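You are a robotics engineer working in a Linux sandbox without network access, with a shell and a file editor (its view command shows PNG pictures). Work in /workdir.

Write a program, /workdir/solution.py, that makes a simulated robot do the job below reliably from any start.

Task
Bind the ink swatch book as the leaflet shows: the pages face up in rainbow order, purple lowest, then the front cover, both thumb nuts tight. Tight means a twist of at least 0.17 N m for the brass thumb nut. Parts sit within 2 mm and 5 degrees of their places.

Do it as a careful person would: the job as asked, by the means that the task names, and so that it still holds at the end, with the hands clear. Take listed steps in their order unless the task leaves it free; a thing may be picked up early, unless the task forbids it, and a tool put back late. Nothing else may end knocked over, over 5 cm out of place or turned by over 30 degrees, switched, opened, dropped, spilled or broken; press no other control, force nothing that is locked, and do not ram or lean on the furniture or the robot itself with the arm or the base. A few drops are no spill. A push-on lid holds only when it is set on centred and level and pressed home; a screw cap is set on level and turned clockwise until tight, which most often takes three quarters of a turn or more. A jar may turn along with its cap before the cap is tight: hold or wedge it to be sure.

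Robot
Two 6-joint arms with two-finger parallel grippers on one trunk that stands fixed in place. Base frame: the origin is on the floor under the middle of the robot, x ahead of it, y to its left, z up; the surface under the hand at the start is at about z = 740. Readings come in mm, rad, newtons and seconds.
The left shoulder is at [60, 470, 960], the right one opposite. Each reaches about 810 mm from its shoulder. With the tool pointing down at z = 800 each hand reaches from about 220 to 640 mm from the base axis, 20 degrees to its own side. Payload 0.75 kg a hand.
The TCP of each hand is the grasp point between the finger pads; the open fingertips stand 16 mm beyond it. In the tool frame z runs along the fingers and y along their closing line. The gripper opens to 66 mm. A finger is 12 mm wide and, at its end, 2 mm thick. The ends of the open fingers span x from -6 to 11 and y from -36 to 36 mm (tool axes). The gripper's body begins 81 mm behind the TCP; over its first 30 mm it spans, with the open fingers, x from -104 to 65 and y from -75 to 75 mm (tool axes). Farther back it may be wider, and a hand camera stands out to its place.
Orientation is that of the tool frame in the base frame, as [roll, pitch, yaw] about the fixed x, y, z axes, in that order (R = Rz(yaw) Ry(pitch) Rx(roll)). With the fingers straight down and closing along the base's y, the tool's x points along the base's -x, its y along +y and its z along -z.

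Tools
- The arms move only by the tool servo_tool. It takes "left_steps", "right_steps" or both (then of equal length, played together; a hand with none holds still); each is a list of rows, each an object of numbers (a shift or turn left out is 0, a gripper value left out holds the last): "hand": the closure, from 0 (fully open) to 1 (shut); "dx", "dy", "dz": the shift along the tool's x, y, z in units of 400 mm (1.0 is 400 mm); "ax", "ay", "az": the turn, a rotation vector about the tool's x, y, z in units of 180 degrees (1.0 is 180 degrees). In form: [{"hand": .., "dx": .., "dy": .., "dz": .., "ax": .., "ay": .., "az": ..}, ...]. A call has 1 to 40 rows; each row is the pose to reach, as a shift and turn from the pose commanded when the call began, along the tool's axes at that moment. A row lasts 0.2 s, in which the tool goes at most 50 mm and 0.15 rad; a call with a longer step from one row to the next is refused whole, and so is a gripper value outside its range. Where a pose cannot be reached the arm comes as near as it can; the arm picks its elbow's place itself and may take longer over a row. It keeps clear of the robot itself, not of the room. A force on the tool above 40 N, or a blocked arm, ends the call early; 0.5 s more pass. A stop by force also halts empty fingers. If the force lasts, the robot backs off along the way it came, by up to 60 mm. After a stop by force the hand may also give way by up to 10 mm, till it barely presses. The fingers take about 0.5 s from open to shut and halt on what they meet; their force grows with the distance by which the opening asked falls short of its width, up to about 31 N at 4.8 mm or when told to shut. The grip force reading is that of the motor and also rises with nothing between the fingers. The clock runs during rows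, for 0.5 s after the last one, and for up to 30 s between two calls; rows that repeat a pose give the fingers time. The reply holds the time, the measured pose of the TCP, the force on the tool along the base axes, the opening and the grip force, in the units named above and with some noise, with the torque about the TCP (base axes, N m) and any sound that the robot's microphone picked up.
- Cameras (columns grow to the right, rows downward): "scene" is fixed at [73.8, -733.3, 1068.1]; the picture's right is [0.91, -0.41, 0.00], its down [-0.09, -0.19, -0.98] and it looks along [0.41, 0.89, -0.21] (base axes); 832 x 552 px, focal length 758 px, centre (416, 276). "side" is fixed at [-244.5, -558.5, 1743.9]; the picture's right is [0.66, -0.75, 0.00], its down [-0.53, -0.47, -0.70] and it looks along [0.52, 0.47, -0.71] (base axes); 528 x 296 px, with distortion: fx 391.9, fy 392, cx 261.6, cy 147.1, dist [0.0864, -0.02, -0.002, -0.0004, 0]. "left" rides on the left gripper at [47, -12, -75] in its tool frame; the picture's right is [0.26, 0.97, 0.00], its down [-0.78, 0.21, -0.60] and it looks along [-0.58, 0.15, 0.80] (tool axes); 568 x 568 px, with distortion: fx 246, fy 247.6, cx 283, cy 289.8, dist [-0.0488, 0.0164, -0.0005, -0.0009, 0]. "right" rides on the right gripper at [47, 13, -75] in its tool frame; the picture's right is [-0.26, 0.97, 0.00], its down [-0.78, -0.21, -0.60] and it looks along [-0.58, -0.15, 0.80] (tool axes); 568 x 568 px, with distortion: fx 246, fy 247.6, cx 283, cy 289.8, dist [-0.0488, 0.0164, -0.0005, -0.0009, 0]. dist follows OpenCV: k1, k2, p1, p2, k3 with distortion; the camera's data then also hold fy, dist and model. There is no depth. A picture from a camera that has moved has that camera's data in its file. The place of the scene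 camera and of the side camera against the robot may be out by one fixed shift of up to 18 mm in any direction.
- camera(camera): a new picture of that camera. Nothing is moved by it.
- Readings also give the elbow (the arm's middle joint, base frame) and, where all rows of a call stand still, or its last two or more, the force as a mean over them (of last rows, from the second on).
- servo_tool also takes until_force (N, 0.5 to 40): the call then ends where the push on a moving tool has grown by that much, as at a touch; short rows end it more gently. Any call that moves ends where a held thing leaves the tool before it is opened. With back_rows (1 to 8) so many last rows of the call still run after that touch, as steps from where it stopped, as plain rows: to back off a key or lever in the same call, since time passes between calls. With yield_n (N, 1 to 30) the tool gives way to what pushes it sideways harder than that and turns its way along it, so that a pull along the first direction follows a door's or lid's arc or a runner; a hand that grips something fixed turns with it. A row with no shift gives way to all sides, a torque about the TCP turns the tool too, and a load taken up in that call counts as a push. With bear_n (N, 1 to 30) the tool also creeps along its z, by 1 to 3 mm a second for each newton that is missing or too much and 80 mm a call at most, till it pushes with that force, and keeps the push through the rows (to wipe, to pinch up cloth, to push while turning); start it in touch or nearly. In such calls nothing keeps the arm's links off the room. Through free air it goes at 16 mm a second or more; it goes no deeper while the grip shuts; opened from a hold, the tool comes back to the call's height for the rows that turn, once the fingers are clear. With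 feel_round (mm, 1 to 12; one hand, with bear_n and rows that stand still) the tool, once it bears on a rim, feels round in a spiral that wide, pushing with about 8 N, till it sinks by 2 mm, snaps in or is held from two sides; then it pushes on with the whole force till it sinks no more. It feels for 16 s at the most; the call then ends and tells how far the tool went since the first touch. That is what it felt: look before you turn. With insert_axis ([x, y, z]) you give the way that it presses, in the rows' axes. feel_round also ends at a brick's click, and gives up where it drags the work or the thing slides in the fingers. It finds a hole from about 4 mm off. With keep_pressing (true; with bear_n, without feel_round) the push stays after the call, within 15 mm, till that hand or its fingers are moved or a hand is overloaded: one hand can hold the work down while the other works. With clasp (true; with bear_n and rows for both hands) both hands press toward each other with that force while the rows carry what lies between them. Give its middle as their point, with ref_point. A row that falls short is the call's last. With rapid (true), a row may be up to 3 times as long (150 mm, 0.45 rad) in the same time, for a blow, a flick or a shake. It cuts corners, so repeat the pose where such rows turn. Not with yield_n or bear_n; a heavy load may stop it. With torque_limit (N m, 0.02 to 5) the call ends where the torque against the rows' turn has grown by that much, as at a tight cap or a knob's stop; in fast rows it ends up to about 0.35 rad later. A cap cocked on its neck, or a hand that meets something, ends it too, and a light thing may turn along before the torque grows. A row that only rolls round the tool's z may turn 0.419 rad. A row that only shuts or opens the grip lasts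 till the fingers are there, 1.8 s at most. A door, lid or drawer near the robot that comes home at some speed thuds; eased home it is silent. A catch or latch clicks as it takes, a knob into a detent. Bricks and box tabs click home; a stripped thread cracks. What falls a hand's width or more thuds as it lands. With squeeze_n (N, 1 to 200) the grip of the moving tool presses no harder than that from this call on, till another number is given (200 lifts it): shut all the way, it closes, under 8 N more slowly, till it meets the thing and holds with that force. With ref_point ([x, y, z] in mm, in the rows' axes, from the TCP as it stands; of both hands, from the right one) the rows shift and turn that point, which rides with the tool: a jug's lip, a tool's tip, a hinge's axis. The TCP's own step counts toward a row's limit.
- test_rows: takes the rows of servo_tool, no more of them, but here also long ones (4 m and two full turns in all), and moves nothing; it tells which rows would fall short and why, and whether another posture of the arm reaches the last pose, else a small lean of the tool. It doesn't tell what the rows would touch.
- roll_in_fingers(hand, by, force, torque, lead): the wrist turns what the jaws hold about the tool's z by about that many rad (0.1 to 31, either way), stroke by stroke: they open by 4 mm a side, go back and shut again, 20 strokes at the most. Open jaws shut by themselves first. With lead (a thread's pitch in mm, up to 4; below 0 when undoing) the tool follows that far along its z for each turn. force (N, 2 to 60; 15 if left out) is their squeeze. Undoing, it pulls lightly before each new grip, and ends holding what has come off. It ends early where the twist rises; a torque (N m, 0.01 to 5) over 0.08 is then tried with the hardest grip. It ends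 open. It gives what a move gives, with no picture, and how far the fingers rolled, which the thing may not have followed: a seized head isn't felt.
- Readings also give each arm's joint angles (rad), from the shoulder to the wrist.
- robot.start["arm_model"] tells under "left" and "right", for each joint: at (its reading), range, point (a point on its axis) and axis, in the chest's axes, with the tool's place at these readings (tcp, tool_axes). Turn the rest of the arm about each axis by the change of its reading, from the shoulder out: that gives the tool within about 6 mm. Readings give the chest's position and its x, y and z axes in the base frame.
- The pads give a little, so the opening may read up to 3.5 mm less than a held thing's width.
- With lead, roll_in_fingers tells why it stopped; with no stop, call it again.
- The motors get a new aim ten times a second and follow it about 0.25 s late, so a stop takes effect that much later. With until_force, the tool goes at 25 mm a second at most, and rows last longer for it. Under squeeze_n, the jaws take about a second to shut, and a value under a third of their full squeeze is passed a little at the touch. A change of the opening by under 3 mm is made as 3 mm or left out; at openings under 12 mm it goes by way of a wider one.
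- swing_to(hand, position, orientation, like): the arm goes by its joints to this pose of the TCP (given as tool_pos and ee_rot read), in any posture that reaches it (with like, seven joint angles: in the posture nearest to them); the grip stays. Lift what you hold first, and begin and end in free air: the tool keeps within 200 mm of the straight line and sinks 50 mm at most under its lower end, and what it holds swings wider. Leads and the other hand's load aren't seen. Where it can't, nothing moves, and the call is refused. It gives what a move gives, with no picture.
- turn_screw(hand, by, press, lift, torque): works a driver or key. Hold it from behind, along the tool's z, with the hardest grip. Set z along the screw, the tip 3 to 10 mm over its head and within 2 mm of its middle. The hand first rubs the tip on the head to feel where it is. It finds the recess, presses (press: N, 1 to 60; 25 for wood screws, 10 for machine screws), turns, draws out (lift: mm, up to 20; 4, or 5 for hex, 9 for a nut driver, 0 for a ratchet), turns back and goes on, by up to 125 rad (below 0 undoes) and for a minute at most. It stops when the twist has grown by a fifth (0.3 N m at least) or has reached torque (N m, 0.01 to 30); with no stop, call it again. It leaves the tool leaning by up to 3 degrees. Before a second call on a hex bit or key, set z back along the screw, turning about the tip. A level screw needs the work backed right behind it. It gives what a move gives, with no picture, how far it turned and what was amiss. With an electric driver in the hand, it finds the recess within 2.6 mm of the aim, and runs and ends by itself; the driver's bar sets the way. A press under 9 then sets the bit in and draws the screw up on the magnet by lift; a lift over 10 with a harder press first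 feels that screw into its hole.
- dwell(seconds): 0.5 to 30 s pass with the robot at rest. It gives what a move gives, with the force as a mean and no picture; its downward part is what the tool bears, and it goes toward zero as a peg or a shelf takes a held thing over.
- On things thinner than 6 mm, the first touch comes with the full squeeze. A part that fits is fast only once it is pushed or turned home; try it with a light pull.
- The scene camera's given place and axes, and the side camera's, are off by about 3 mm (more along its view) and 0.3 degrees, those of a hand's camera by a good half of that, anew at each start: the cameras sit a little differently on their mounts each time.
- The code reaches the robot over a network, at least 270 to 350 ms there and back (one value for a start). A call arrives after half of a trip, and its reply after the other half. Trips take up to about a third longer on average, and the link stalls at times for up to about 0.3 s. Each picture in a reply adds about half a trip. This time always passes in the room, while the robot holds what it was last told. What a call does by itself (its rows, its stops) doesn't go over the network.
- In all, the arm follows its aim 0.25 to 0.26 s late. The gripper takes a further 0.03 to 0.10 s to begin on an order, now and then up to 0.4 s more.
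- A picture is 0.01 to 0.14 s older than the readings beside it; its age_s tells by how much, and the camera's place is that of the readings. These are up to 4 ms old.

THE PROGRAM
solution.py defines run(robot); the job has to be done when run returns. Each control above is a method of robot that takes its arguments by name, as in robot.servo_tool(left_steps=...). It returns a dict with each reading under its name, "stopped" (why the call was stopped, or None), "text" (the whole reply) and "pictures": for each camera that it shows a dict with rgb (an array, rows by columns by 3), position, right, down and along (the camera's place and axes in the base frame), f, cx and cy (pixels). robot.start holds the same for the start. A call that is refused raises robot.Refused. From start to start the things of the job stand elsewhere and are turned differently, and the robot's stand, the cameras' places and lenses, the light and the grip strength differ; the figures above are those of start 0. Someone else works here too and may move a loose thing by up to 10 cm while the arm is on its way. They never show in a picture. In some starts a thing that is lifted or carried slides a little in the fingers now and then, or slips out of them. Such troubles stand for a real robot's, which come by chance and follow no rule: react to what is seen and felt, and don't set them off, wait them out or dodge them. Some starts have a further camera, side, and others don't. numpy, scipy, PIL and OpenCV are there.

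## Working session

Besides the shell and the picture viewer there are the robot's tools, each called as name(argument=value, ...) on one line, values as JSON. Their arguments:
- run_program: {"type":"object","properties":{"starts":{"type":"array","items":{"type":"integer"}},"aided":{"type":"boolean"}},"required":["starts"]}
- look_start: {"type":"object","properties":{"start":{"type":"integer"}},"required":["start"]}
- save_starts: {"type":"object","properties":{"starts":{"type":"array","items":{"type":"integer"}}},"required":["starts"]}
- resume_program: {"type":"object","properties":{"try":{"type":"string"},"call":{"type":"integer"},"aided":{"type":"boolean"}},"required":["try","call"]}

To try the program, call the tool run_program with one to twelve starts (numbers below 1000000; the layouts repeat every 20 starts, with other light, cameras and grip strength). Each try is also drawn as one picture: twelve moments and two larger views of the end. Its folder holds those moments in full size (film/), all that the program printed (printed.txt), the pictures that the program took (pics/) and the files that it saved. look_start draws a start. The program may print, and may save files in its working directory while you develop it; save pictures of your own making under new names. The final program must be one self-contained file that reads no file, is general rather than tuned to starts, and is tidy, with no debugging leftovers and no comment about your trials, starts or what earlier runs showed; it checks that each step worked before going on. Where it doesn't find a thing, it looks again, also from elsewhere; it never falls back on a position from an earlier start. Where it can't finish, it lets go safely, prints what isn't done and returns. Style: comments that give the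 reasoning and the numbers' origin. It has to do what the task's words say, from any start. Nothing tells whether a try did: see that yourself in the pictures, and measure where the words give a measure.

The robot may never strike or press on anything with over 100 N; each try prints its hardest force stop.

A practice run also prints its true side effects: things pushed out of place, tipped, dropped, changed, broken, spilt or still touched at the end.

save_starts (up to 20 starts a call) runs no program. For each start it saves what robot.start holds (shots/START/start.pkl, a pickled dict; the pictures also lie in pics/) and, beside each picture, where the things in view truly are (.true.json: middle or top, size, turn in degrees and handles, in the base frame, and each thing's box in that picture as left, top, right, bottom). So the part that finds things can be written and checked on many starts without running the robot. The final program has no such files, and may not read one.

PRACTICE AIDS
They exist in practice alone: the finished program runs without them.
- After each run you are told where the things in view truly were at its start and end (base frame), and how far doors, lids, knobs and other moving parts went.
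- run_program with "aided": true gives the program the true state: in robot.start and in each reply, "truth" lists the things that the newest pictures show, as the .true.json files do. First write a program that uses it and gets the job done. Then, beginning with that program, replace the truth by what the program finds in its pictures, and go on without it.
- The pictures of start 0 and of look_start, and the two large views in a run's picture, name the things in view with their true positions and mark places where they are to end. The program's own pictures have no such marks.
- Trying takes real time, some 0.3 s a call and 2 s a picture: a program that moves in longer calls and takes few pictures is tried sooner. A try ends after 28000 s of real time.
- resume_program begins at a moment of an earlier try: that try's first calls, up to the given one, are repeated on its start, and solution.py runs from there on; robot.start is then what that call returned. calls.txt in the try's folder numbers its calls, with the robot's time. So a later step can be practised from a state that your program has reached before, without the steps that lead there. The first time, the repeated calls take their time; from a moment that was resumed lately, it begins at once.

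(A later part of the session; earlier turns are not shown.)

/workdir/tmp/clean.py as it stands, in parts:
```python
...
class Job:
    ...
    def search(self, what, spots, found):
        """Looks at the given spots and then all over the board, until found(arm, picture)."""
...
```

resume_program(try="011_start1", call=381, aided=true)

```text
start 1: the program ran to its end; ended at 1198 s after 202 calls; force stops 0; side effects: none; picture: runs/012_start1/film.png
truly, at the start (base frame, mm): purple swatch page middle [416.0, -55.0, 761.0], turned -90.0 degrees; blue swatch page middle [504.0, 325.0, 761.0], turned -90.0 degrees; green swatch page middle [328.0, -55.0, 761.0], turned -90.0 degrees; yellow swatch page middle [328.0, 325.0, 761.0], turned -90.0 degrees; orange swatch page middle [504.0, -55.0, 761.0], turned -90.0 degrees; red swatch page middle [416.0, 325.0, 761.0], turned -90.0 degrees; front cover middle [512.0, 135.0, 761.0], turned -90.0 degrees; brass thumb nut middle [332.0, 175.0, 757.0], turned -90.0 degrees; brass thumb nut middle [332.0, 95.0, 757.0], turned -90.0 degrees; back cover with posts middle [420.0, 135.0, 780.0], turned -90.0 degrees; leaf-stamped t-shirt middle [448.0, -306.0, 770.0], its own corners (two of the hem, then the upper outer ends) [[467.0, -258.0, 742.0], [462.0, -323.0, 741.0], [465.0, -390.0, 741.0], [409.0, -244.0, 741.0]], the middle of its top edge [437.0, -359.0, 767.0], 21% lying open; swatch book board middle [420.0, 135.0, 753.0], turned -90.0 degrees; leaflet middle [676.0, 138.0, 873.0], turned -92.0 degrees
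truly, at the end (base frame, mm): purple swatch page middle [416.0, 136.0, 767.0], turned -90.0 degrees; blue swatch page middle [415.0, 136.0, 770.0], turned -90.0 degrees; green swatch page middle [415.0, 135.0, 773.0], turned -90.0 degrees; yellow swatch page middle [416.0, 136.0, 776.0], turned -90.0 degrees; orange swatch page middle [416.0, 136.0, 779.0], turned -90.0 degrees; red swatch page middle [416.0, 136.0, 782.0], turned -90.0 degrees; front cover middle [419.0, 137.0, 785.0], turned -90.0 degrees; brass thumb nut middle [434.0, 176.0, 794.0], turned -115.0 degrees; brass thumb nut middle [332.0, 96.0, 757.0], turned -90.0 degrees; back cover with posts middle [420.0, 136.0, 780.0], turned -90.0 degrees; swatch book board middle [420.0, 136.0, 753.0], turned -90.0 degrees; leaflet middle [676.0, 138.0, 873.0], turned -92.0 degrees; leaf-stamped t-shirt middle [448.0, -306.0, 770.0], its own corners (two of the hem, then the upper outer ends) [[467.0, -258.0, 742.0], [462.0, -323.0, 741.0], [465.0, -390.0, 741.0], [409.0, -244.0, 741.0]], the middle of its top edge [437.0, -359.0, 767.0], 21% lying open; folded yellow t-shirt middle [400.0, -615.0, 771.0], turned -89.0 degrees; folded yellow t-shirt middle [410.0, -610.0, 750.0], turned -91.0 degrees
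```

```bash
cd /workdir && grep -v "picture\|CHECK" runs/012_start1/dbg.txt | cut -c1-220
```

```text
[ 965.1]   open went [ 0.32  0.46  0.05  0.1  -0.14  0.56] #238 F [0.2, -0.6, 0.2] M [-0.01, 0.03, -0.02] w 43.6 g 0.2
[ 965.1] start [([434.0, 176.0, 794.0], -85.0), ([419.0, 137.0, 785.0], -90.0)]
[ 970.4]   approach left [444.19 179.16 813.21] x 1 miss [-0.06  0.6   1.04  0.18 -0.62  0.32] lag [-3.09 12.01  4.88 -0.07 -3.12 -5.91] #240 F [0.0, 0.4, 0.6] M [0.03, 0.06, -0.01] w 43.6 g 0.1
[ 971.7]   nut_on (array([-0.25,  0.76,  0.95]), 'in tool', array([0.29, 0.09, 1.74]))
[ 971.7] SQUEEZE 12 1 37 [([434.0, 176.0, 794.0], -85.0), ([419.0, 137.0, 785.0], -90.0)]
[ 975.6]   shut went [-0.19  0.23 -1.54  0.04  0.19  0.28] #244 F [0.2, -0.6, 2.0] M [0.04, 0.03, 0.03] w 24.0 g 9.2
[ 977.0]   step q6 48.7 defl 17 #245 F [1.3, -1.0, 5.3] M [0.09, 0.05, 0.09] w 24.0 g 10.2 [([434.0, 176.0, 794.0], -86.0), ([419.0, 137.0, 785.0], -90.0)]
[ 979.0]   step q6 46.1 defl 22 #247 F [-0.2, -0.7, 2.4] M [-0.06, -0.02, 0.16] w 24.0 g 10.9 [([434.0, 176.0, 794.0], -86.0), ([419.0, 137.0, 785.0], -90.0)]
[ 980.9]   step q6 43.1 defl 18 #249 F [1.6, -1.2, 0.9] M [-0.01, -0.01, 0.17] w 24.4 g 11.2 [([434.0, 176.0, 794.0], -87.0), ([419.0, 137.0, 785.0], -90.0)]
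[ 982.8]   step q6 40.7 defl 27 #251 F [-0.1, -1.0, 1.5] M [0.03, -0.03, 0.14] w 24.4 g 11.0 [([434.0, 176.0, 794.0], -87.0), ([419.0, 137.0, 785.0], -90.0)]
[ 984.8]   step q6 37.5 defl 21 #253 F [-0.2, -1.5, 0.5] M [-0.06, -0.04, 0.11] w 24.4 g 11.1 [([434.0, 176.0, 794.0], -87.0), ([419.0, 137.0, 785.0], -90.0)]
[ 986.7]   step q6 34.5 defl 19 #255 F [0.1, -1.0, 3.0] M [-0.04, 0.01, 0.14] w 24.4 g 11.3 [([434.0, 176.0, 794.0], -88.0), ([419.0, 137.0, 785.0], -90.0)]
[ 988.6]   step q6 31.7 defl 19 #257 F [0.9, -1.1, 2.2] M [0.05, 0.04, 0.08] w 24.0 g 10.4 [([434.0, 176.0, 794.0], -88.0), ([419.0, 137.0, 785.0], -90.0)]
[ 990.5]   step q6 29.1 defl 23 #259 F [-0.8, -0.2, 2.2] M [-0.07, -0.08, 0.08] w 24.0 g 10.2 [([434.0, 176.0, 794.0], -88.0), ([419.0, 137.0, 785.0], -90.0)]
[ 993.0]   step q6 25.7 defl 14 #261 F [2.2, -1.5, 4.5] M [0.01, 0.07, 0.03] w 24.0 g 9.9 [([434.0, 176.0, 794.0], -88.0), ([419.0, 137.0, 785.0], -90.0)]
[ 995.4]   step q6 22.6 defl 10 #263 F [0.5, -1.9, 2.2] M [-0.03, -0.01, 0.05] w 23.2 g 10.0 [([434.0, 176.0, 794.0], -88.0), ([419.0, 137.0, 785.0], -90.0)]
[ 997.8]   step q6 19.7 defl 8 #265 F [-1.2, -0.9, 3.6] M [0.0, 0.02, 0.01] w 23.2 g 9.5 [([434.0, 176.0, 794.0], -88.0), ([419.0, 137.0, 785.0], -90.0)]
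[ 999.8]   step q6 17.3 defl 16 #267 F [-0.7, -0.6, 2.7] M [-0.02, -0.03, 0.07] w 22.8 g 10.0 [([434.0, 176.0, 794.0], -88.0), ([419.0, 137.0, 785.0], -90.0)]
[1002.2]   step q6 14.8 defl 22 #269 F [1.3, -1.4, 1.5] M [0.0, -0.07, 0.08] w 22.8 g 10.4 [([434.0, 176.0, 794.0], -88.0), ([419.0, 137.0, 785.0], -90.0)]
[1004.2]   step q6 11.6 defl 16 #271 F [0.5, -1.5, 4.1] M [0.04, -0.05, 0.12] w 22.8 g 9.2 [([434.0, 176.0, 794.0], -90.0), ([419.0, 137.0, 785.0], -90.0)]
[1006.2]   step q6 9.1 defl 23 #273 F [-1.1, -1.2, -0.3] M [-0.06, -0.11, 0.17] w 22.8 g 10.7 [([434.0, 176.0, 794.0], -92.0), ([419.0, 137.0, 785.0], -90.0)]
[1008.1]   step q6 6.1 defl 20 #275 F [-1.8, 0.0, 4.7] M [0.03, 0.03, 0.17] w 23.2 g 10.9 [([435.0, 176.0, 794.0], -93.0), ([419.0, 137.0, 785.0], -90.0)]
[1009.9]   open went [ 0.32  0.26 -0.05  0.08 -0.13 -0.58] #277 F [-2.3, 0.7, 0.1] M [-0.04, -0.02, 0.05] w 44.0 g 0.1
[1009.9] opened [([435.0, 176.0, 794.0], -93.0), ([419.0, 137.0, 785.0], -90.0)]
[1019.3]   approach left [444.04 179.62 813.21] x 2 miss [ 0.4  -0.14 -0.63 -0.19 -0.52  0.28] lag [-0.85 15.95  2.79  2.3  -0.58 -8.25] #280 F [0.5, -0.6, 1.5] M [0.08, 0.08, 0.0] w 44.0 g 0.1
[1020.7]   nut_on (array([0.48, 0.4 , 1.02]), 'in tool', array([-0.31, -0.15, -0.08]))
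[1020.7] SQUEEZE 24 1 37 [([435.0, 176.0, 794.0], -93.0), ([419.0, 137.0, 785.0], -90.0)]
[1024.1]   shut went [-0.83 -0.12 -0.81 -0.14  0.32  0.06] #284 F [1.3, -0.2, 5.8] M [0.09, 0.0, 0.08] w 22.8 g 19.5
[1025.5]   step q6 48.8 defl 24 #285 F [-1.4, -0.8, 4.2] M [0.07, 0.03, 0.22] w 22.8 g 19.4 [([434.0, 176.0, 794.0], -95.0), ([419.0, 137.0, 785.0], -90.0)]
[1027.6]   step q6 46.1 defl 27 #287 F [-1.6, 0.3, 4.7] M [0.02, -0.02, 0.21] w 22.8 g 20.5 [([435.0, 176.0, 794.0], -98.0), ([419.0, 137.0, 785.0], -90.0)]
[1029.5]   step q6 43.4 defl 30 #289 F [-1.4, 0.0, 5.1] M [0.05, -0.03, 0.23] w 22.8 g 20.1 [([435.0, 176.0, 794.0], -100.0), ([419.0, 137.0, 785.0], -90.0)]
[1031.4]   step q6 40.5 defl 29 #291 F [-1.2, 0.3, 4.5] M [0.01, -0.01, 0.27] w 22.8 g 19.7 [([435.0, 176.0, 794.0], -103.0), ([419.0, 137.0, 785.0], -90.0)]
[1033.3]   step q6 37.6 defl 28 #293 F [-0.2, 0.1, 3.1] M [0.04, 0.04, 0.25] w 23.2 g 20.2 [([435.0, 176.0, 794.0], -105.0), ([419.0, 137.0, 785.0], -90.0)]
[1035.3]   step q6 34.5 defl 24 #295 F [-1.0, 0.1, 3.0] M [0.03, 0.0, 0.29] w 23.2 g 20.9 [([435.0, 176.0, 794.0], -105.0), ([419.0, 137.0, 785.0], -90.0)]
[1037.2]   step q6 31.8 defl 27 #297 F [0.0, -0.4, 2.3] M [0.05, -0.03, 0.22] w 23.6 g 21.8 [([435.0, 176.0, 794.0], -106.0), ([419.0, 137.0, 785.0], -90.0)]
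[1039.2]   step q6 28.7 defl 22 #299 F [-1.4, 0.0, 2.4] M [0.0, -0.05, 0.28] w 23.6 g 22.6 [([435.0, 176.0, 794.0], -107.0), ([419.0, 137.0, 785.0], -90.0)]
[1041.1]   step q6 25.7 defl 20 #301 F [-0.8, 0.4, 2.5] M [0.06, -0.01, 0.2] w 24.0 g 19.9 [([435.0, 176.0, 794.0], -107.0), ([419.0, 137.0, 785.0], -90.0)]
[1043.0]   step q6 23.1 defl 23 #303 F [-2.3, -0.6, 3.0] M [-0.02, -0.02, 0.17] w 24.0 g 20.5 [([435.0, 176.0, 794.0], -108.0), ([419.0, 137.0, 785.0], -90.0)]
[1044.9]   step q6 20.4 defl 26 #305 F [-0.9, -0.5, 2.7] M [-0.01, -0.07, 0.21] w 24.0 g 20.7 [([435.0, 176.0, 794.0], -108.0), ([419.0, 137.0, 785.0], -90.0)]
[1046.9]   step q6 17.5 defl 25 #307 F [0.6, -1.2, 3.9] M [-0.01, 0.02, 0.15] w 24.0 g 20.5 [([435.0, 176.0, 794.0], -108.0), ([419.0, 137.0, 785.0], -90.0)]
[1048.8]   step q6 14.2 defl 18 #309 F [0.6, -0.7, 4.5] M [0.01, 0.0, 0.1] w 24.0 g 20.6 [([435.0, 176.0, 794.0], -108.0), ([419.0, 137.0, 785.0], -90.0)]
[1050.8]   step q6 11.2 defl 15 #311 F [0.8, -0.7, 4.1] M [-0.01, -0.04, 0.17] w 24.0 g 20.2 [([435.0, 176.0, 794.0], -109.0), ([419.0, 137.0, 785.0], -90.0)]
[1052.8]   step q6 8.4 defl 15 #313 F [-1.9, -0.5, 4.3] M [-0.02, -0.06, 0.08] w 24.0 g 19.6 [([435.0, 176.0, 794.0], -109.0), ([419.0, 137.0, 785.0], -90.0)]
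[1054.7]   step q6 5.6 defl 16 #315 F [-2.1, 1.2, 3.9] M [-0.02, -0.04, 0.1] w 23.6 g 19.4 [([435.0, 176.0, 794.0], -109.0), ([419.0, 137.0, 785.0], -90.0)]
[1056.4]   open went [ 0.1   0.6  -0.29  0.   -0.02 -0.41] #317 F [-1.1, 1.2, 0.1] M [-0.01, 0.03, 0.03] w 43.6 g 0.0
[1056.4] opened [([435.0, 176.0, 794.0], -109.0), ([419.0, 137.0, 785.0], -90.0)]
[1062.0]   approach left [444.42 179.59 813.21] x 1 miss [-0.35  0.26  0.05 -0.03  0.05 -0.22] lag [-0.65 16.52  1.82  1.74 -0.36 -5.87] #319 F [-0.2, -1.0, 0.9] M [0.03, 0.07, -0.02] w 43.6 g 0.1
[1063.3]   nut_on (array([0.43, 0.57, 0.97]), 'in tool', array([-0.59, -0.5 ,  0.76]))
[1063.3] SQUEEZE 200 1 37 [([435.0, 176.0, 794.0], -109.0), ([419.0, 137.0, 785.0], -90.0)]
[1065.8]   shut went [-0.1  -0.23 -0.69  0.01 -0.05 -0.07] #323 F [1.8, -1.7, 3.5] M [0.15, 0.15, -0.02] w 23.2 g 33.6
[1067.3]   step q6 47.9 defl 13 #324 F [0.9, -1.6, 3.0] M [-0.03, 0.09, 0.01] w 23.2 g 32.6 [([434.0, 176.0, 794.0], -108.0), ([419.0, 137.0, 785.0], -90.0)]
[1069.2]   step q6 44.9 defl 9 #326 F [-1.2, -0.7, 3.0] M [-0.04, 0.03, -0.01] w 22.4 g 32.9 [([434.0, 176.0, 794.0], -108.0), ([419.0, 137.0, 785.0], -90.0)]
[1071.1]   step q6 42.5 defl 17 #328 F [-0.1, -0.7, 3.2] M [0.02, 0.07, 0.09] w 22.4 g 32.9 [([434.0, 176.0, 794.0], -108.0), ([419.0, 137.0, 785.0], -90.0)]
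[1073.0]   step q6 39.8 defl 21 #330 F [-2.5, 0.3, 6.6] M [0.04, -0.04, 0.16] w 22.0 g 32.9 [([434.0, 176.0, 794.0], -109.0), ([419.0, 137.0, 785.0], -90.0)]
[1075.0]   step q6 37.6 defl 32 #332 F [-2.3, -0.4, 4.8] M [0.05, -0.04, 0.36] w 22.0 g 32.5 [([434.0, 176.0, 794.0], -110.0), ([419.0, 137.0, 785.0], -90.0)]
[1076.9]   step q6 34.9 defl 34 #334 F [-2.2, -0.8, 3.6] M [0.11, -0.07, 0.38] w 22.0 g 33.0 [([434.0, 176.0, 794.0], -113.0), ([419.0, 137.0, 785.0], -90.0)]
[1078.8]   step q6 32.2 defl 37 #336 F [-1.8, -0.5, 3.3] M [0.07, -0.04, 0.4] w 22.0 g 33.5 [([435.0, 176.0, 794.0], -115.0), ([419.0, 137.0, 785.0], -90.0)]
[1080.8]   step q6 29.2 defl 34 #338 F [-0.7, -1.1, 5.3] M [0.11, 0.0, 0.39] w 22.0 g 32.7 [([435.0, 176.0, 794.0], -118.0), ([419.0, 137.0, 785.0], -90.0)]
[1082.8]   step q6 26.5 defl 37 #340 F [-2.3, -0.5, 3.9] M [0.1, -0.07, 0.43] w 22.0 g 33.1 [([435.0, 176.0, 794.0], -120.0), ([419.0, 137.0, 785.0], -90.0)]
[1084.8]   step q6 23.6 defl 37 #342 F [-2.5, 0.4, 3.2] M [0.01, -0.06, 0.45] w 22.4 g 33.0 [([435.0, 176.0, 794.0], -122.0), ([419.0, 137.0, 785.0], -90.0)]
[1086.8]   step q6 20.7 defl 35 #344 F [-1.9, -0.3, 3.4] M [0.01, -0.04, 0.39] w 22.4 g 33.3 [([435.0, 176.0, 794.0], -125.0), ([419.0, 137.0, 785.0], -90.0)]
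[1088.7]   step q6 18.1 defl 40 #346 F [-1.5, -1.1, 5.1] M [0.09, -0.02, 0.53] w 22.4 g 33.2 [([435.0, 176.0, 794.0], -127.0), ([419.0, 137.0, 785.0], -90.0)]
[1090.6]   step q6 15.3 defl 41 #348 F [-1.4, -0.7, 5.2] M [0.08, 0.05, 0.52] w 22.4 g 33.1 [([435.0, 176.0, 794.0], -129.0), ([419.0, 137.0, 785.0], -90.0)]
[1092.6]   step q6 12.4 defl 39 #350 F [-1.4, -0.7, 5.3] M [0.05, 0.01, 0.48] w 22.4 g 33.4 [([435.0, 176.0, 794.0], -130.0), ([419.0, 137.0, 785.0], -90.0)]
[1094.5]   step q6 9.2 defl 34 #352 F [-2.2, 0.0, 9.9] M [0.28, 0.01, 0.47] w 22.8 g 32.9 [([435.0, 176.0, 794.0], -131.0), ([419.0, 137.0, 785.0], -90.0)]
[1096.5]   step q6 6.8 defl 41 #354 F [-3.0, 0.8, 9.6] M [-0.01, -0.01, 0.47] w 23.2 g 33.3 [([435.0, 176.0, 794.0], -132.0), ([419.0, 137.0, 785.0], -90.0)]
[1098.2]   open went [ 0.05  0.57 -1.15  0.19 -0.05 -2.13] #356 F [-2.5, 1.6, 0.1] M [-0.04, -0.01, -0.01] w 44.0 g 0.0
[1098.2] opened [([435.0, 176.0, 794.0], -132.0), ([419.0, 137.0, 785.0], -90.0)]
[1119.2]   approach left [444.54 179.67 813.21] x 5 miss [-0.57  0.37 -0.05 -0.06  0.03  0.1 ] lag [ 0.92 19.9  -4.7   3.1   3.45 -5.96] #362 F [-0.2, -0.2, 1.3] M [0.05, 0.04, -0.01] w 44.0 g 0.0
[1120.5]   nut_on (array([0.58, 0.69, 0.48]), 'in tool', array([-0.74, -0.58,  0.44]))
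[1120.5] SQUEEZE 200 1 37 [([435.0, 176.0, 794.0], -132.0), ([419.0, 137.0, 785.0], -90.0)]
[1123.0]   shut went [ 0.08 -0.07 -0.24 -0.08  0.1   0.01] #366 F [-2.0, 0.6, 1.6] M [0.05, -0.13, 0.06] w 23.2 g 33.0
[1124.5]   step q6 49.4 defl 35 #367 F [-0.3, -0.6, 1.0] M [0.05, -0.08, 0.37] w 23.2 g 33.3 [([434.0, 176.0, 794.0], -132.0), ([419.0, 137.0, 785.0], -90.0)]
[1126.4]   step q6 46.3 defl 31 #369 F [-1.8, 1.3, 1.9] M [-0.01, -0.12, 0.36] w 23.6 g 33.4 [([435.0, 176.0, 794.0], -133.0), ([419.0, 137.0, 785.0], -90.0)]
[1128.4]   step q6 43.3 defl 30 #371 F [-0.6, -1.4, 2.0] M [0.06, 0.0, 0.36] w 23.6 g 33.3 [([435.0, 176.0, 794.0], -133.0), ([419.0, 137.0, 785.0], -90.0)]
[1130.3]   step q6 40.3 defl 26 #373 F [-1.5, -1.0, 1.8] M [0.07, -0.02, 0.34] w 24.0 g 32.5 [([435.0, 176.0, 794.0], -134.0), ([419.0, 137.0, 785.0], -90.0)]
[1132.3]   step q6 37.3 defl 23 #375 F [-1.8, -1.2, 2.9] M [0.03, 0.01, 0.29] w 24.0 g 33.6 [([435.0, 176.0, 794.0], -134.0), ([419.0, 137.0, 785.0], -90.0)]
[1134.2]   step q6 34.2 defl 19 #377 F [-2.0, -0.6, 1.2] M [-0.02, -0.07, 0.25] w 24.0 g 33.3 [([435.0, 176.0, 794.0], -134.0), ([419.0, 137.0, 785.0], -90.0)]
[1136.2]   step q6 31.3 defl 19 #379 F [-1.0, 0.7, 1.0] M [0.04, -0.07, 0.24] w 24.0 g 32.8 [([435.0, 176.0, 794.0], -134.0), ([419.0, 137.0, 785.0], -90.0)]
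[1138.1]   step q6 28.2 defl 14 #381 F [-0.9, -0.8, 2.0] M [0.03, -0.07, 0.16] w 23.6 g 32.8 [([435.0, 176.0, 794.0], -135.0), ([419.0, 137.0, 785.0], -90.0)]
[1140.0]   step q6 25.2 defl 11 #383 F [0.0, -1.7, 3.0] M [0.04, 0.04, 0.13] w 23.2 g 32.7 [([435.0, 176.0, 794.0], -134.0), ([419.0, 137.0, 785.0], -90.0)]
[1142.0]   step q6 22.0 defl 5 #385 F [0.5, -0.5, 2.5] M [0.04, 0.04, 0.08] w 23.2 g 31.7 [([435.0, 176.0, 794.0], -134.0), ([419.0, 137.0, 785.0], -90.0)]
[1143.9]   step q6 19.1 defl 4 #387 F [-1.4, 0.3, 2.5] M [-0.05, -0.04, 0.03] w 22.8 g 31.0 [([435.0, 176.0, 794.0], -134.0), ([419.0, 137.0, 785.0], -90.0)]
[1145.9]   step q6 16.5 defl 10 #389 F [-0.8, -0.5, 1.9] M [0.0, -0.02, 0.09] w 22.4 g 29.8 [([435.0, 176.0, 794.0], -134.0), ([419.0, 137.0, 785.0], -90.0)]
[1147.8]   step q6 14.2 defl 18 #391 F [-0.7, -0.1, 3.5] M [0.01, -0.02, 0.22] w 22.4 g 29.3 [([435.0, 176.0, 794.0], -135.0), ([419.0, 137.0, 785.0], -90.0)]
[1149.7]   step q6 12.2 defl 33 #393 F [-2.4, 0.0, 3.8] M [0.02, -0.06, 0.39] w 22.0 g 29.0 [([435.0, 176.0, 794.0], -135.0), ([419.0, 137.0, 785.0], -90.0)]
[1151.7]   step q6 9.2 defl 31 #395 F [-0.4, -1.0, 7.8] M [0.12, 0.08, 0.49] w 22.4 g 29.2 [([435.0, 176.0, 794.0], -136.0), ([419.0, 137.0, 785.0], -90.0)]
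[1153.6]   step q6 6.9 defl 41 #397 F [-3.4, 0.4, 3.7] M [-0.1, 0.03, 0.51] w 22.4 g 30.6 [([435.0, 176.0, 794.0], -137.0), ([419.0, 137.0, 785.0], -90.0)]
[1155.4]   open went [ 0.31  0.3  -0.19  0.03 -0.01 -2.12] #399 F [-1.9, 2.1, 0.8] M [-0.05, -0.02, 0.0] w 43.6 g 0.0
[1155.4] opened [([435.0, 176.0, 794.0], -137.0), ([419.0, 137.0, 785.0], -90.0)]
[1161.2]   approach left [442.05 176.27 813.21] x 1 miss [ 0.    0.19  0.44 -0.09 -0.12 -0.28] lag [ 1.09 21.19 -6.26  3.07  5.   -3.35] #401 F [0.3, -0.3, 1.4] M [0.06, 0.07, -0.02] w 43.6 g 0.1
[1162.5]   nut_on (array([0.74, 1.13, 1.3 ]), 'in tool', array([0.13, 0.42, 0.72]))
[1162.5] SQUEEZE 200 -1 37 [([435.0, 176.0, 794.0], -137.0), ([419.0, 137.0, 785.0], -90.0)]
[1165.1]   shut went [-0.12  0.33 -0.64 -0.11  0.12 -0.01] #405 F [0.9, 0.6, 5.1] M [-0.06, -0.13, -0.01] w 24.0 g 33.3
[1166.5]   step q6 -50.9 defl -22 #406 F [-1.9, -0.2, 3.5] M [-0.07, -0.12, -0.2] w 24.0 g 32.6 [([434.0, 176.0, 794.0], -136.0), ([419.0, 137.0, 785.0], -89.0)]
[1168.4]   step q6 -47.7 defl -17 #408 F [-2.1, 1.2, 1.5] M [-0.06, -0.14, -0.17] w 23.6 g 32.9 [([434.0, 176.0, 794.0], -135.0), ([419.0, 137.0, 785.0], -89.0)]
[1170.5]   step q6 -44.6 defl -12 #410 F [-2.1, 2.3, 2.2] M [-0.06, -0.14, -0.11] w 23.6 g 33.0 [([434.0, 176.0, 794.0], -135.0), ([419.0, 137.0, 785.0], -89.0)]
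[1172.4]   step q6 -41.5 defl -9 #412 F [0.4, -0.5, 8.7] M [0.14, 0.13, -0.02] w 23.2 g 32.9 [([434.0, 176.0, 794.0], -135.0), ([419.0, 137.0, 785.0], -89.0)]
[1174.4]   step q6 -38.8 defl -10 #414 F [-2.3, 0.2, 2.6] M [-0.08, -0.14, -0.05] w 23.2 g 33.2 [([434.0, 176.0, 794.0], -135.0), ([419.0, 137.0, 785.0], -90.0)]
[1176.3]   step q6 -35.3 defl 0 #416 F [-1.1, 0.5, 4.3] M [0.01, 0.08, 0.05] w 22.4 g 33.2 [([434.0, 176.0, 794.0], -135.0), ([419.0, 137.0, 785.0], -90.0)]
[1178.3]   step q6 -33.4 defl -16 #418 F [-0.6, 0.7, 4.6] M [0.09, 0.0, -0.12] w 22.4 g 33.1 [([434.0, 176.0, 794.0], -135.0), ([419.0, 137.0, 785.0], -90.0)]
[1180.2]   step q6 -31.0 defl -24 #420 F [-3.0, 2.4, 4.0] M [0.06, -0.12, -0.22] w 22.0 g 33.0 [([434.0, 176.0, 794.0], -135.0), ([419.0, 137.0, 785.0], -89.0)]
[1182.2]   step q6 -28.7 defl -33 #422 F [-2.7, 2.4, 0.2] M [-0.15, -0.07, -0.39] w 22.0 g 32.5 [([434.0, 176.0, 794.0], -134.0), ([419.0, 137.0, 785.0], -89.0)]
[1184.1]   step q6 -26.3 defl -41 #424 F [-1.3, 1.3, 7.0] M [0.07, 0.0, -0.51] w 22.4 g 33.4 [([434.0, 176.0, 794.0], -132.0), ([419.0, 137.0, 785.0], -89.0)]
[1186.0]   step q6 -23.6 defl -44 #426 F [-2.2, 1.8, 7.4] M [0.11, 0.03, -0.5] w 22.4 g 33.1 [([434.0, 176.0, 794.0], -130.0), ([419.0, 137.0, 785.0], -89.0)]
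[1188.0]   step q6 -20.0 defl -31 #428 F [-2.8, 2.1, 10.2] M [-0.06, 0.22, -0.43] w 22.4 g 33.1 [([434.0, 176.0, 794.0], -126.0), ([419.0, 137.0, 785.0], -89.0)]
[1190.0]   step q6 -17.6 defl -40 #430 F [-1.2, 1.1, 8.9] M [0.08, 0.12, -0.45] w 22.4 g 32.8 [([434.0, 176.0, 794.0], -124.0), ([419.0, 137.0, 785.0], -89.0)]
[1191.9]   step q6 -14.3 defl -31 #432 F [-2.1, 3.2, 2.7] M [-0.17, -0.09, -0.35] w 22.4 g 32.9 [([434.0, 176.0, 794.0], -120.0), ([419.0, 137.0, 785.0], -89.0)]
[1193.8]   step q6 -11.6 defl -34 #434 F [-0.4, 1.5, 8.0] M [0.21, 0.07, -0.35] w 22.4 g 33.2 [([434.0, 176.0, 794.0], -118.0), ([419.0, 137.0, 785.0], -89.0)]
[1195.7]   step q6 -8.4 defl -27 #436 F [-2.2, 1.9, 7.7] M [0.19, -0.04, -0.28] w 22.4 g 32.9 [([434.0, 176.0, 794.0], -115.0), ([419.0, 137.0, 785.0], -89.0)]
[1197.5]   open went [-0.12  0.16 -0.56 -0.09  0.2   1.72] #438 F [-1.3, 0.2, 1.0] M [0.0, 0.06, -0.01] w 44.4 g 0.1
[1197.5] opened [([434.0, 176.0, 794.0], -115.0), ([419.0, 137.0, 785.0], -90.0)]
[1197.5] left [ 1.59  0.13 -0.28 -4.99 -1.22  0.72] [ 0.6   0.37 -0.86] [ 0.27 -0.67  0.04 -0.09  0.1  -0.  ]
[1197.5] right [-0.15 -0.28 -0.26  1.59 -2.25 -3.41] [-0.6  -0.37  0.86] [ 0.03 -0.15  0.04  0.01 -0.   -0.01]
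[1197.5] rests {'purple': [427.3, -51.8, 767.2], 'green': [339.4, -51.6, 766.5], 'yellow': [340.7, 328.6, 765.6], 'red': [428.8, 328.8, 766.4], 'cover': [519.8, 138.8, 767.9], 'blue': [516.3, 329.2, 767.7], 'orange': [51
[1197.5] real 497.6796729564667 calls 202
```

```bash
cd /workdir && cat tmp/t3.py; python3 tmp/t3.py 009_start1 011_start{1,2,3,4,5,7,18,19}; for r in 1 2 3 4 5 7 18 19; do echo start $r; grep "stroke None" runs/011_start$r/dbg.txt | python3 -c "
import sys,re,numpy as np
M=[];G=[]
for l in sys.stdin:
    m=re.search(r'M \[(.*?)\] w (\S+) g (\S+)',l); M.append(eval(m.group(1))[2]); G.append(float(m.group(3)))
M=np.array(M);G=np.array(G);k=G<14
print(' free n',k.sum(),'Mz mean %.3f sd %.3f'%(M[k].mean(),M[k].std()),'grip',np.median(G[k]), 'hard', np.median(G[~k]) if (~k).any() else None)
"; done
```

```text
import sys; sys.path.insert(0,'tmp')
from aims import *
for run in sys.argv[1:]:
    prev=None; D=[]
    for n,k,r,a,aim in replay(run):
        rows=k[a.side+'_steps']
        cur=(n,a.q.copy(),aim.copy(),len(rows)) if len(rows)>=9 and 'hand' not in rows[0] and 'torque_limit' not in k else None
        if prev and cur and n==prev[0]+1 and np.abs(a.q-prev[1]).max()<0.06 and prev[3]<=16:
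            J=jacobian(a.chain(a.q)[1],apply(a.read,TIP))[:3]; rad=unit((a.read[:3,3]-a.points[1])*(1,1,0)); B=np.array([rad,np.cross(UP,rad),UP])
            D.append(np.r_[norm(apply(a.read,WRIST)-a.points[1]),B@J@((aim-a.q)-(prev[2]-prev[1])),B@J@(aim-prev[2]),((aim-a.q)-(prev[2]-prev[1]))*1e3])
        prev=cur
    D=np.array(D)
    for lo,hi in((0,560),(560,585),(585,620)):
        S=D[(D[:,0]>lo)&(D[:,0]<=hi)]
        if len(S)>3: print(run,lo,hi,len(S),'sd lag (rad,tan,z)',S[:,1:4].std(0)/1.414,'joints',(S[:,7:].std(0)/1.414).round(1),'slope',np.array([np.polyfit(S[:,4+i],S[:,1+i],1)[0] for i in range(3)]))
009_start1 0 560 29 sd lag (rad,tan,z) [0.99 0.99 1.09] joints [2.  2.1 5.  3.7 3.6 4.2] slope [0.36 0.62 0.06]
009_start1 560 585 7 sd lag (rad,tan,z) [0.98 0.6  3.02] joints [0.6 4.5 2.3 2.2 2.  1.2] slope [ 0.26 -0.12  0.23]
009_start1 585 620 64 sd lag (rad,tan,z) [0.64 0.44 1.41] joints [1.1 4.4 8.8 2.7 6.2 3.7] slope [-0.34  0.53  0.16]
011_start1 0 560 30 sd lag (rad,tan,z) [1.6  0.6  3.07] joints [1.5 5.5 4.7 1.9 3.7 2.8] slope [0.41 0.39 0.19]
011_start1 560 585 6 sd lag (rad,tan,z) [1.09 1.18 1.53] joints [1.5 2.8 3.9 1.5 2.9 1.7] slope [-0.68 -1.56 -0.11]
011_start2 0 560 97 sd lag (rad,tan,z) [1.06 0.69 2.72] joints [1.5 6.1 4.6 2.1 4.3 2.7] slope [-0.04 -0.38  0.34]
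011_start2 560 585 11 sd lag (rad,tan,z) [1.08 0.97 1.46] joints [2.  4.2 6.7 2.2 5.5 2.1] slope [-0.14 -0.67 -0.05]
011_start2 585 620 4 sd lag (rad,tan,z) [0.44 0.53 1.71] joints [0.9 2.8 4.7 1.3 4.2 2.5] slope [-0.01  0.85 -0.  ]
011_start3 0 560 62 sd lag (rad,tan,z) [1.36 0.77 2.63] joints [1.7 5.6 4.1 2.6 3.  3.2] slope [0.29 0.33 0.21]
011_start3 560 585 4 sd lag (rad,tan,z) [0.9  1.11 0.49] joints [2.6 2.2 5.9 3.5 1.8 3.1] slope [-0.89  1.    0.05]
011_start4 0 560 35 sd lag (rad,tan,z) [1.13 0.8  2.74] joints [1.2 5.9 4.7 2.8 4.5 2.6] slope [0.58 0.37 0.23]
011_start5 0 560 43 sd lag (rad,tan,z) [1.19 0.65 2.22] joints [1.2 4.8 4.4 2.5 3.7 3.4] slope [ 0.62 -0.54  0.21]
011_start5 560 585 9 sd lag (rad,tan,z) [1.48 1.18 1.99] joints [2.  3.1 6.9 2.4 3.4 3.6] slope [-0.38 -1.7   0.12]
011_start7 0 560 40 sd lag (rad,tan,z) [1.57 0.9  5.27] joints [1.7 9.6 4.1 3.3 3.3 4.2] slope [-0.5  -0.39  0.43]
011_start7 560 585 65 sd lag (rad,tan,z) [1.14 0.77 2.  ] joints [1.3 4.2 7.1 2.1 4.9 2.9] slope [-0.07  0.13  0.11]
011_start7 585 620 22 sd lag (rad,tan,z) [0.91 0.81 1.54] joints [1.4 4.2 7.2 2.3 4.6 3.3] slope [-0.35 -0.17 -0.14]
011_start18 0 560 16 sd lag (rad,tan,z) [1.94 0.57 5.76] joints [ 1.1 10.9  4.6  1.5  4.4  2.6] slope [-0.11  0.01  0.56]
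011_start18 560 585 47 sd lag (rad,tan,z) [0.86 0.7  1.25] joints [1.4 3.3 7.3 1.9 5.1 2.7] slope [-0.02  0.01  0.15]
011_start18 585 620 10 sd lag (rad,tan,z) [1.11 0.82 2.  ] joints [1.2 4.7 9.5 2.5 5.9 3.3] slope [-0.07 -0.67  0.  ]
011_start19 0 560 22 sd lag (rad,tan,z) [0.94 0.53 1.73] joints [1.2 3.9 4.7 3.3 3.1 4. ] slope [ 0.21 -0.05  0.11]
011_start19 560 585 38 sd lag (rad,tan,z) [0.73 0.61 1.32] joints [1.3 3.7 6.  2.2 5.5 2.7] slope [-0.15  0.12  0.09]
011_start19 585 620 11 sd lag (rad,tan,z) [0.7  0.54 1.31] joints [0.7 2.1 3.1 1.9 3.2 2.1] slope [-0.16 -1.03 -0.03]
start 1
 free n 45 Mz mean 0.041 sd 0.024 grip 9.8 hard 19.0
start 2
 free n 46 Mz mean 0.037 sd 0.021 grip 10.4 hard 21.7
start 3
 free n 48 Mz mean 0.040 sd 0.028 grip 9.8 hard 19.8
start 4
 free n 45 Mz mean 0.034 sd 0.025 grip 11.6 hard 25.0
start 5
 free n 45 Mz mean 0.026 sd 0.025 grip 9.6 hard 18.9
start 7
 free n 57 Mz mean 0.031 sd 0.029 grip 10.0 hard 19.1
start 18
 free n 46 Mz mean 0.037 sd 0.021 grip 9.8 hard 19.3
start 19
 free n 22 Mz mean 0.031 sd 0.018 grip 9.9 hard 19.6
```

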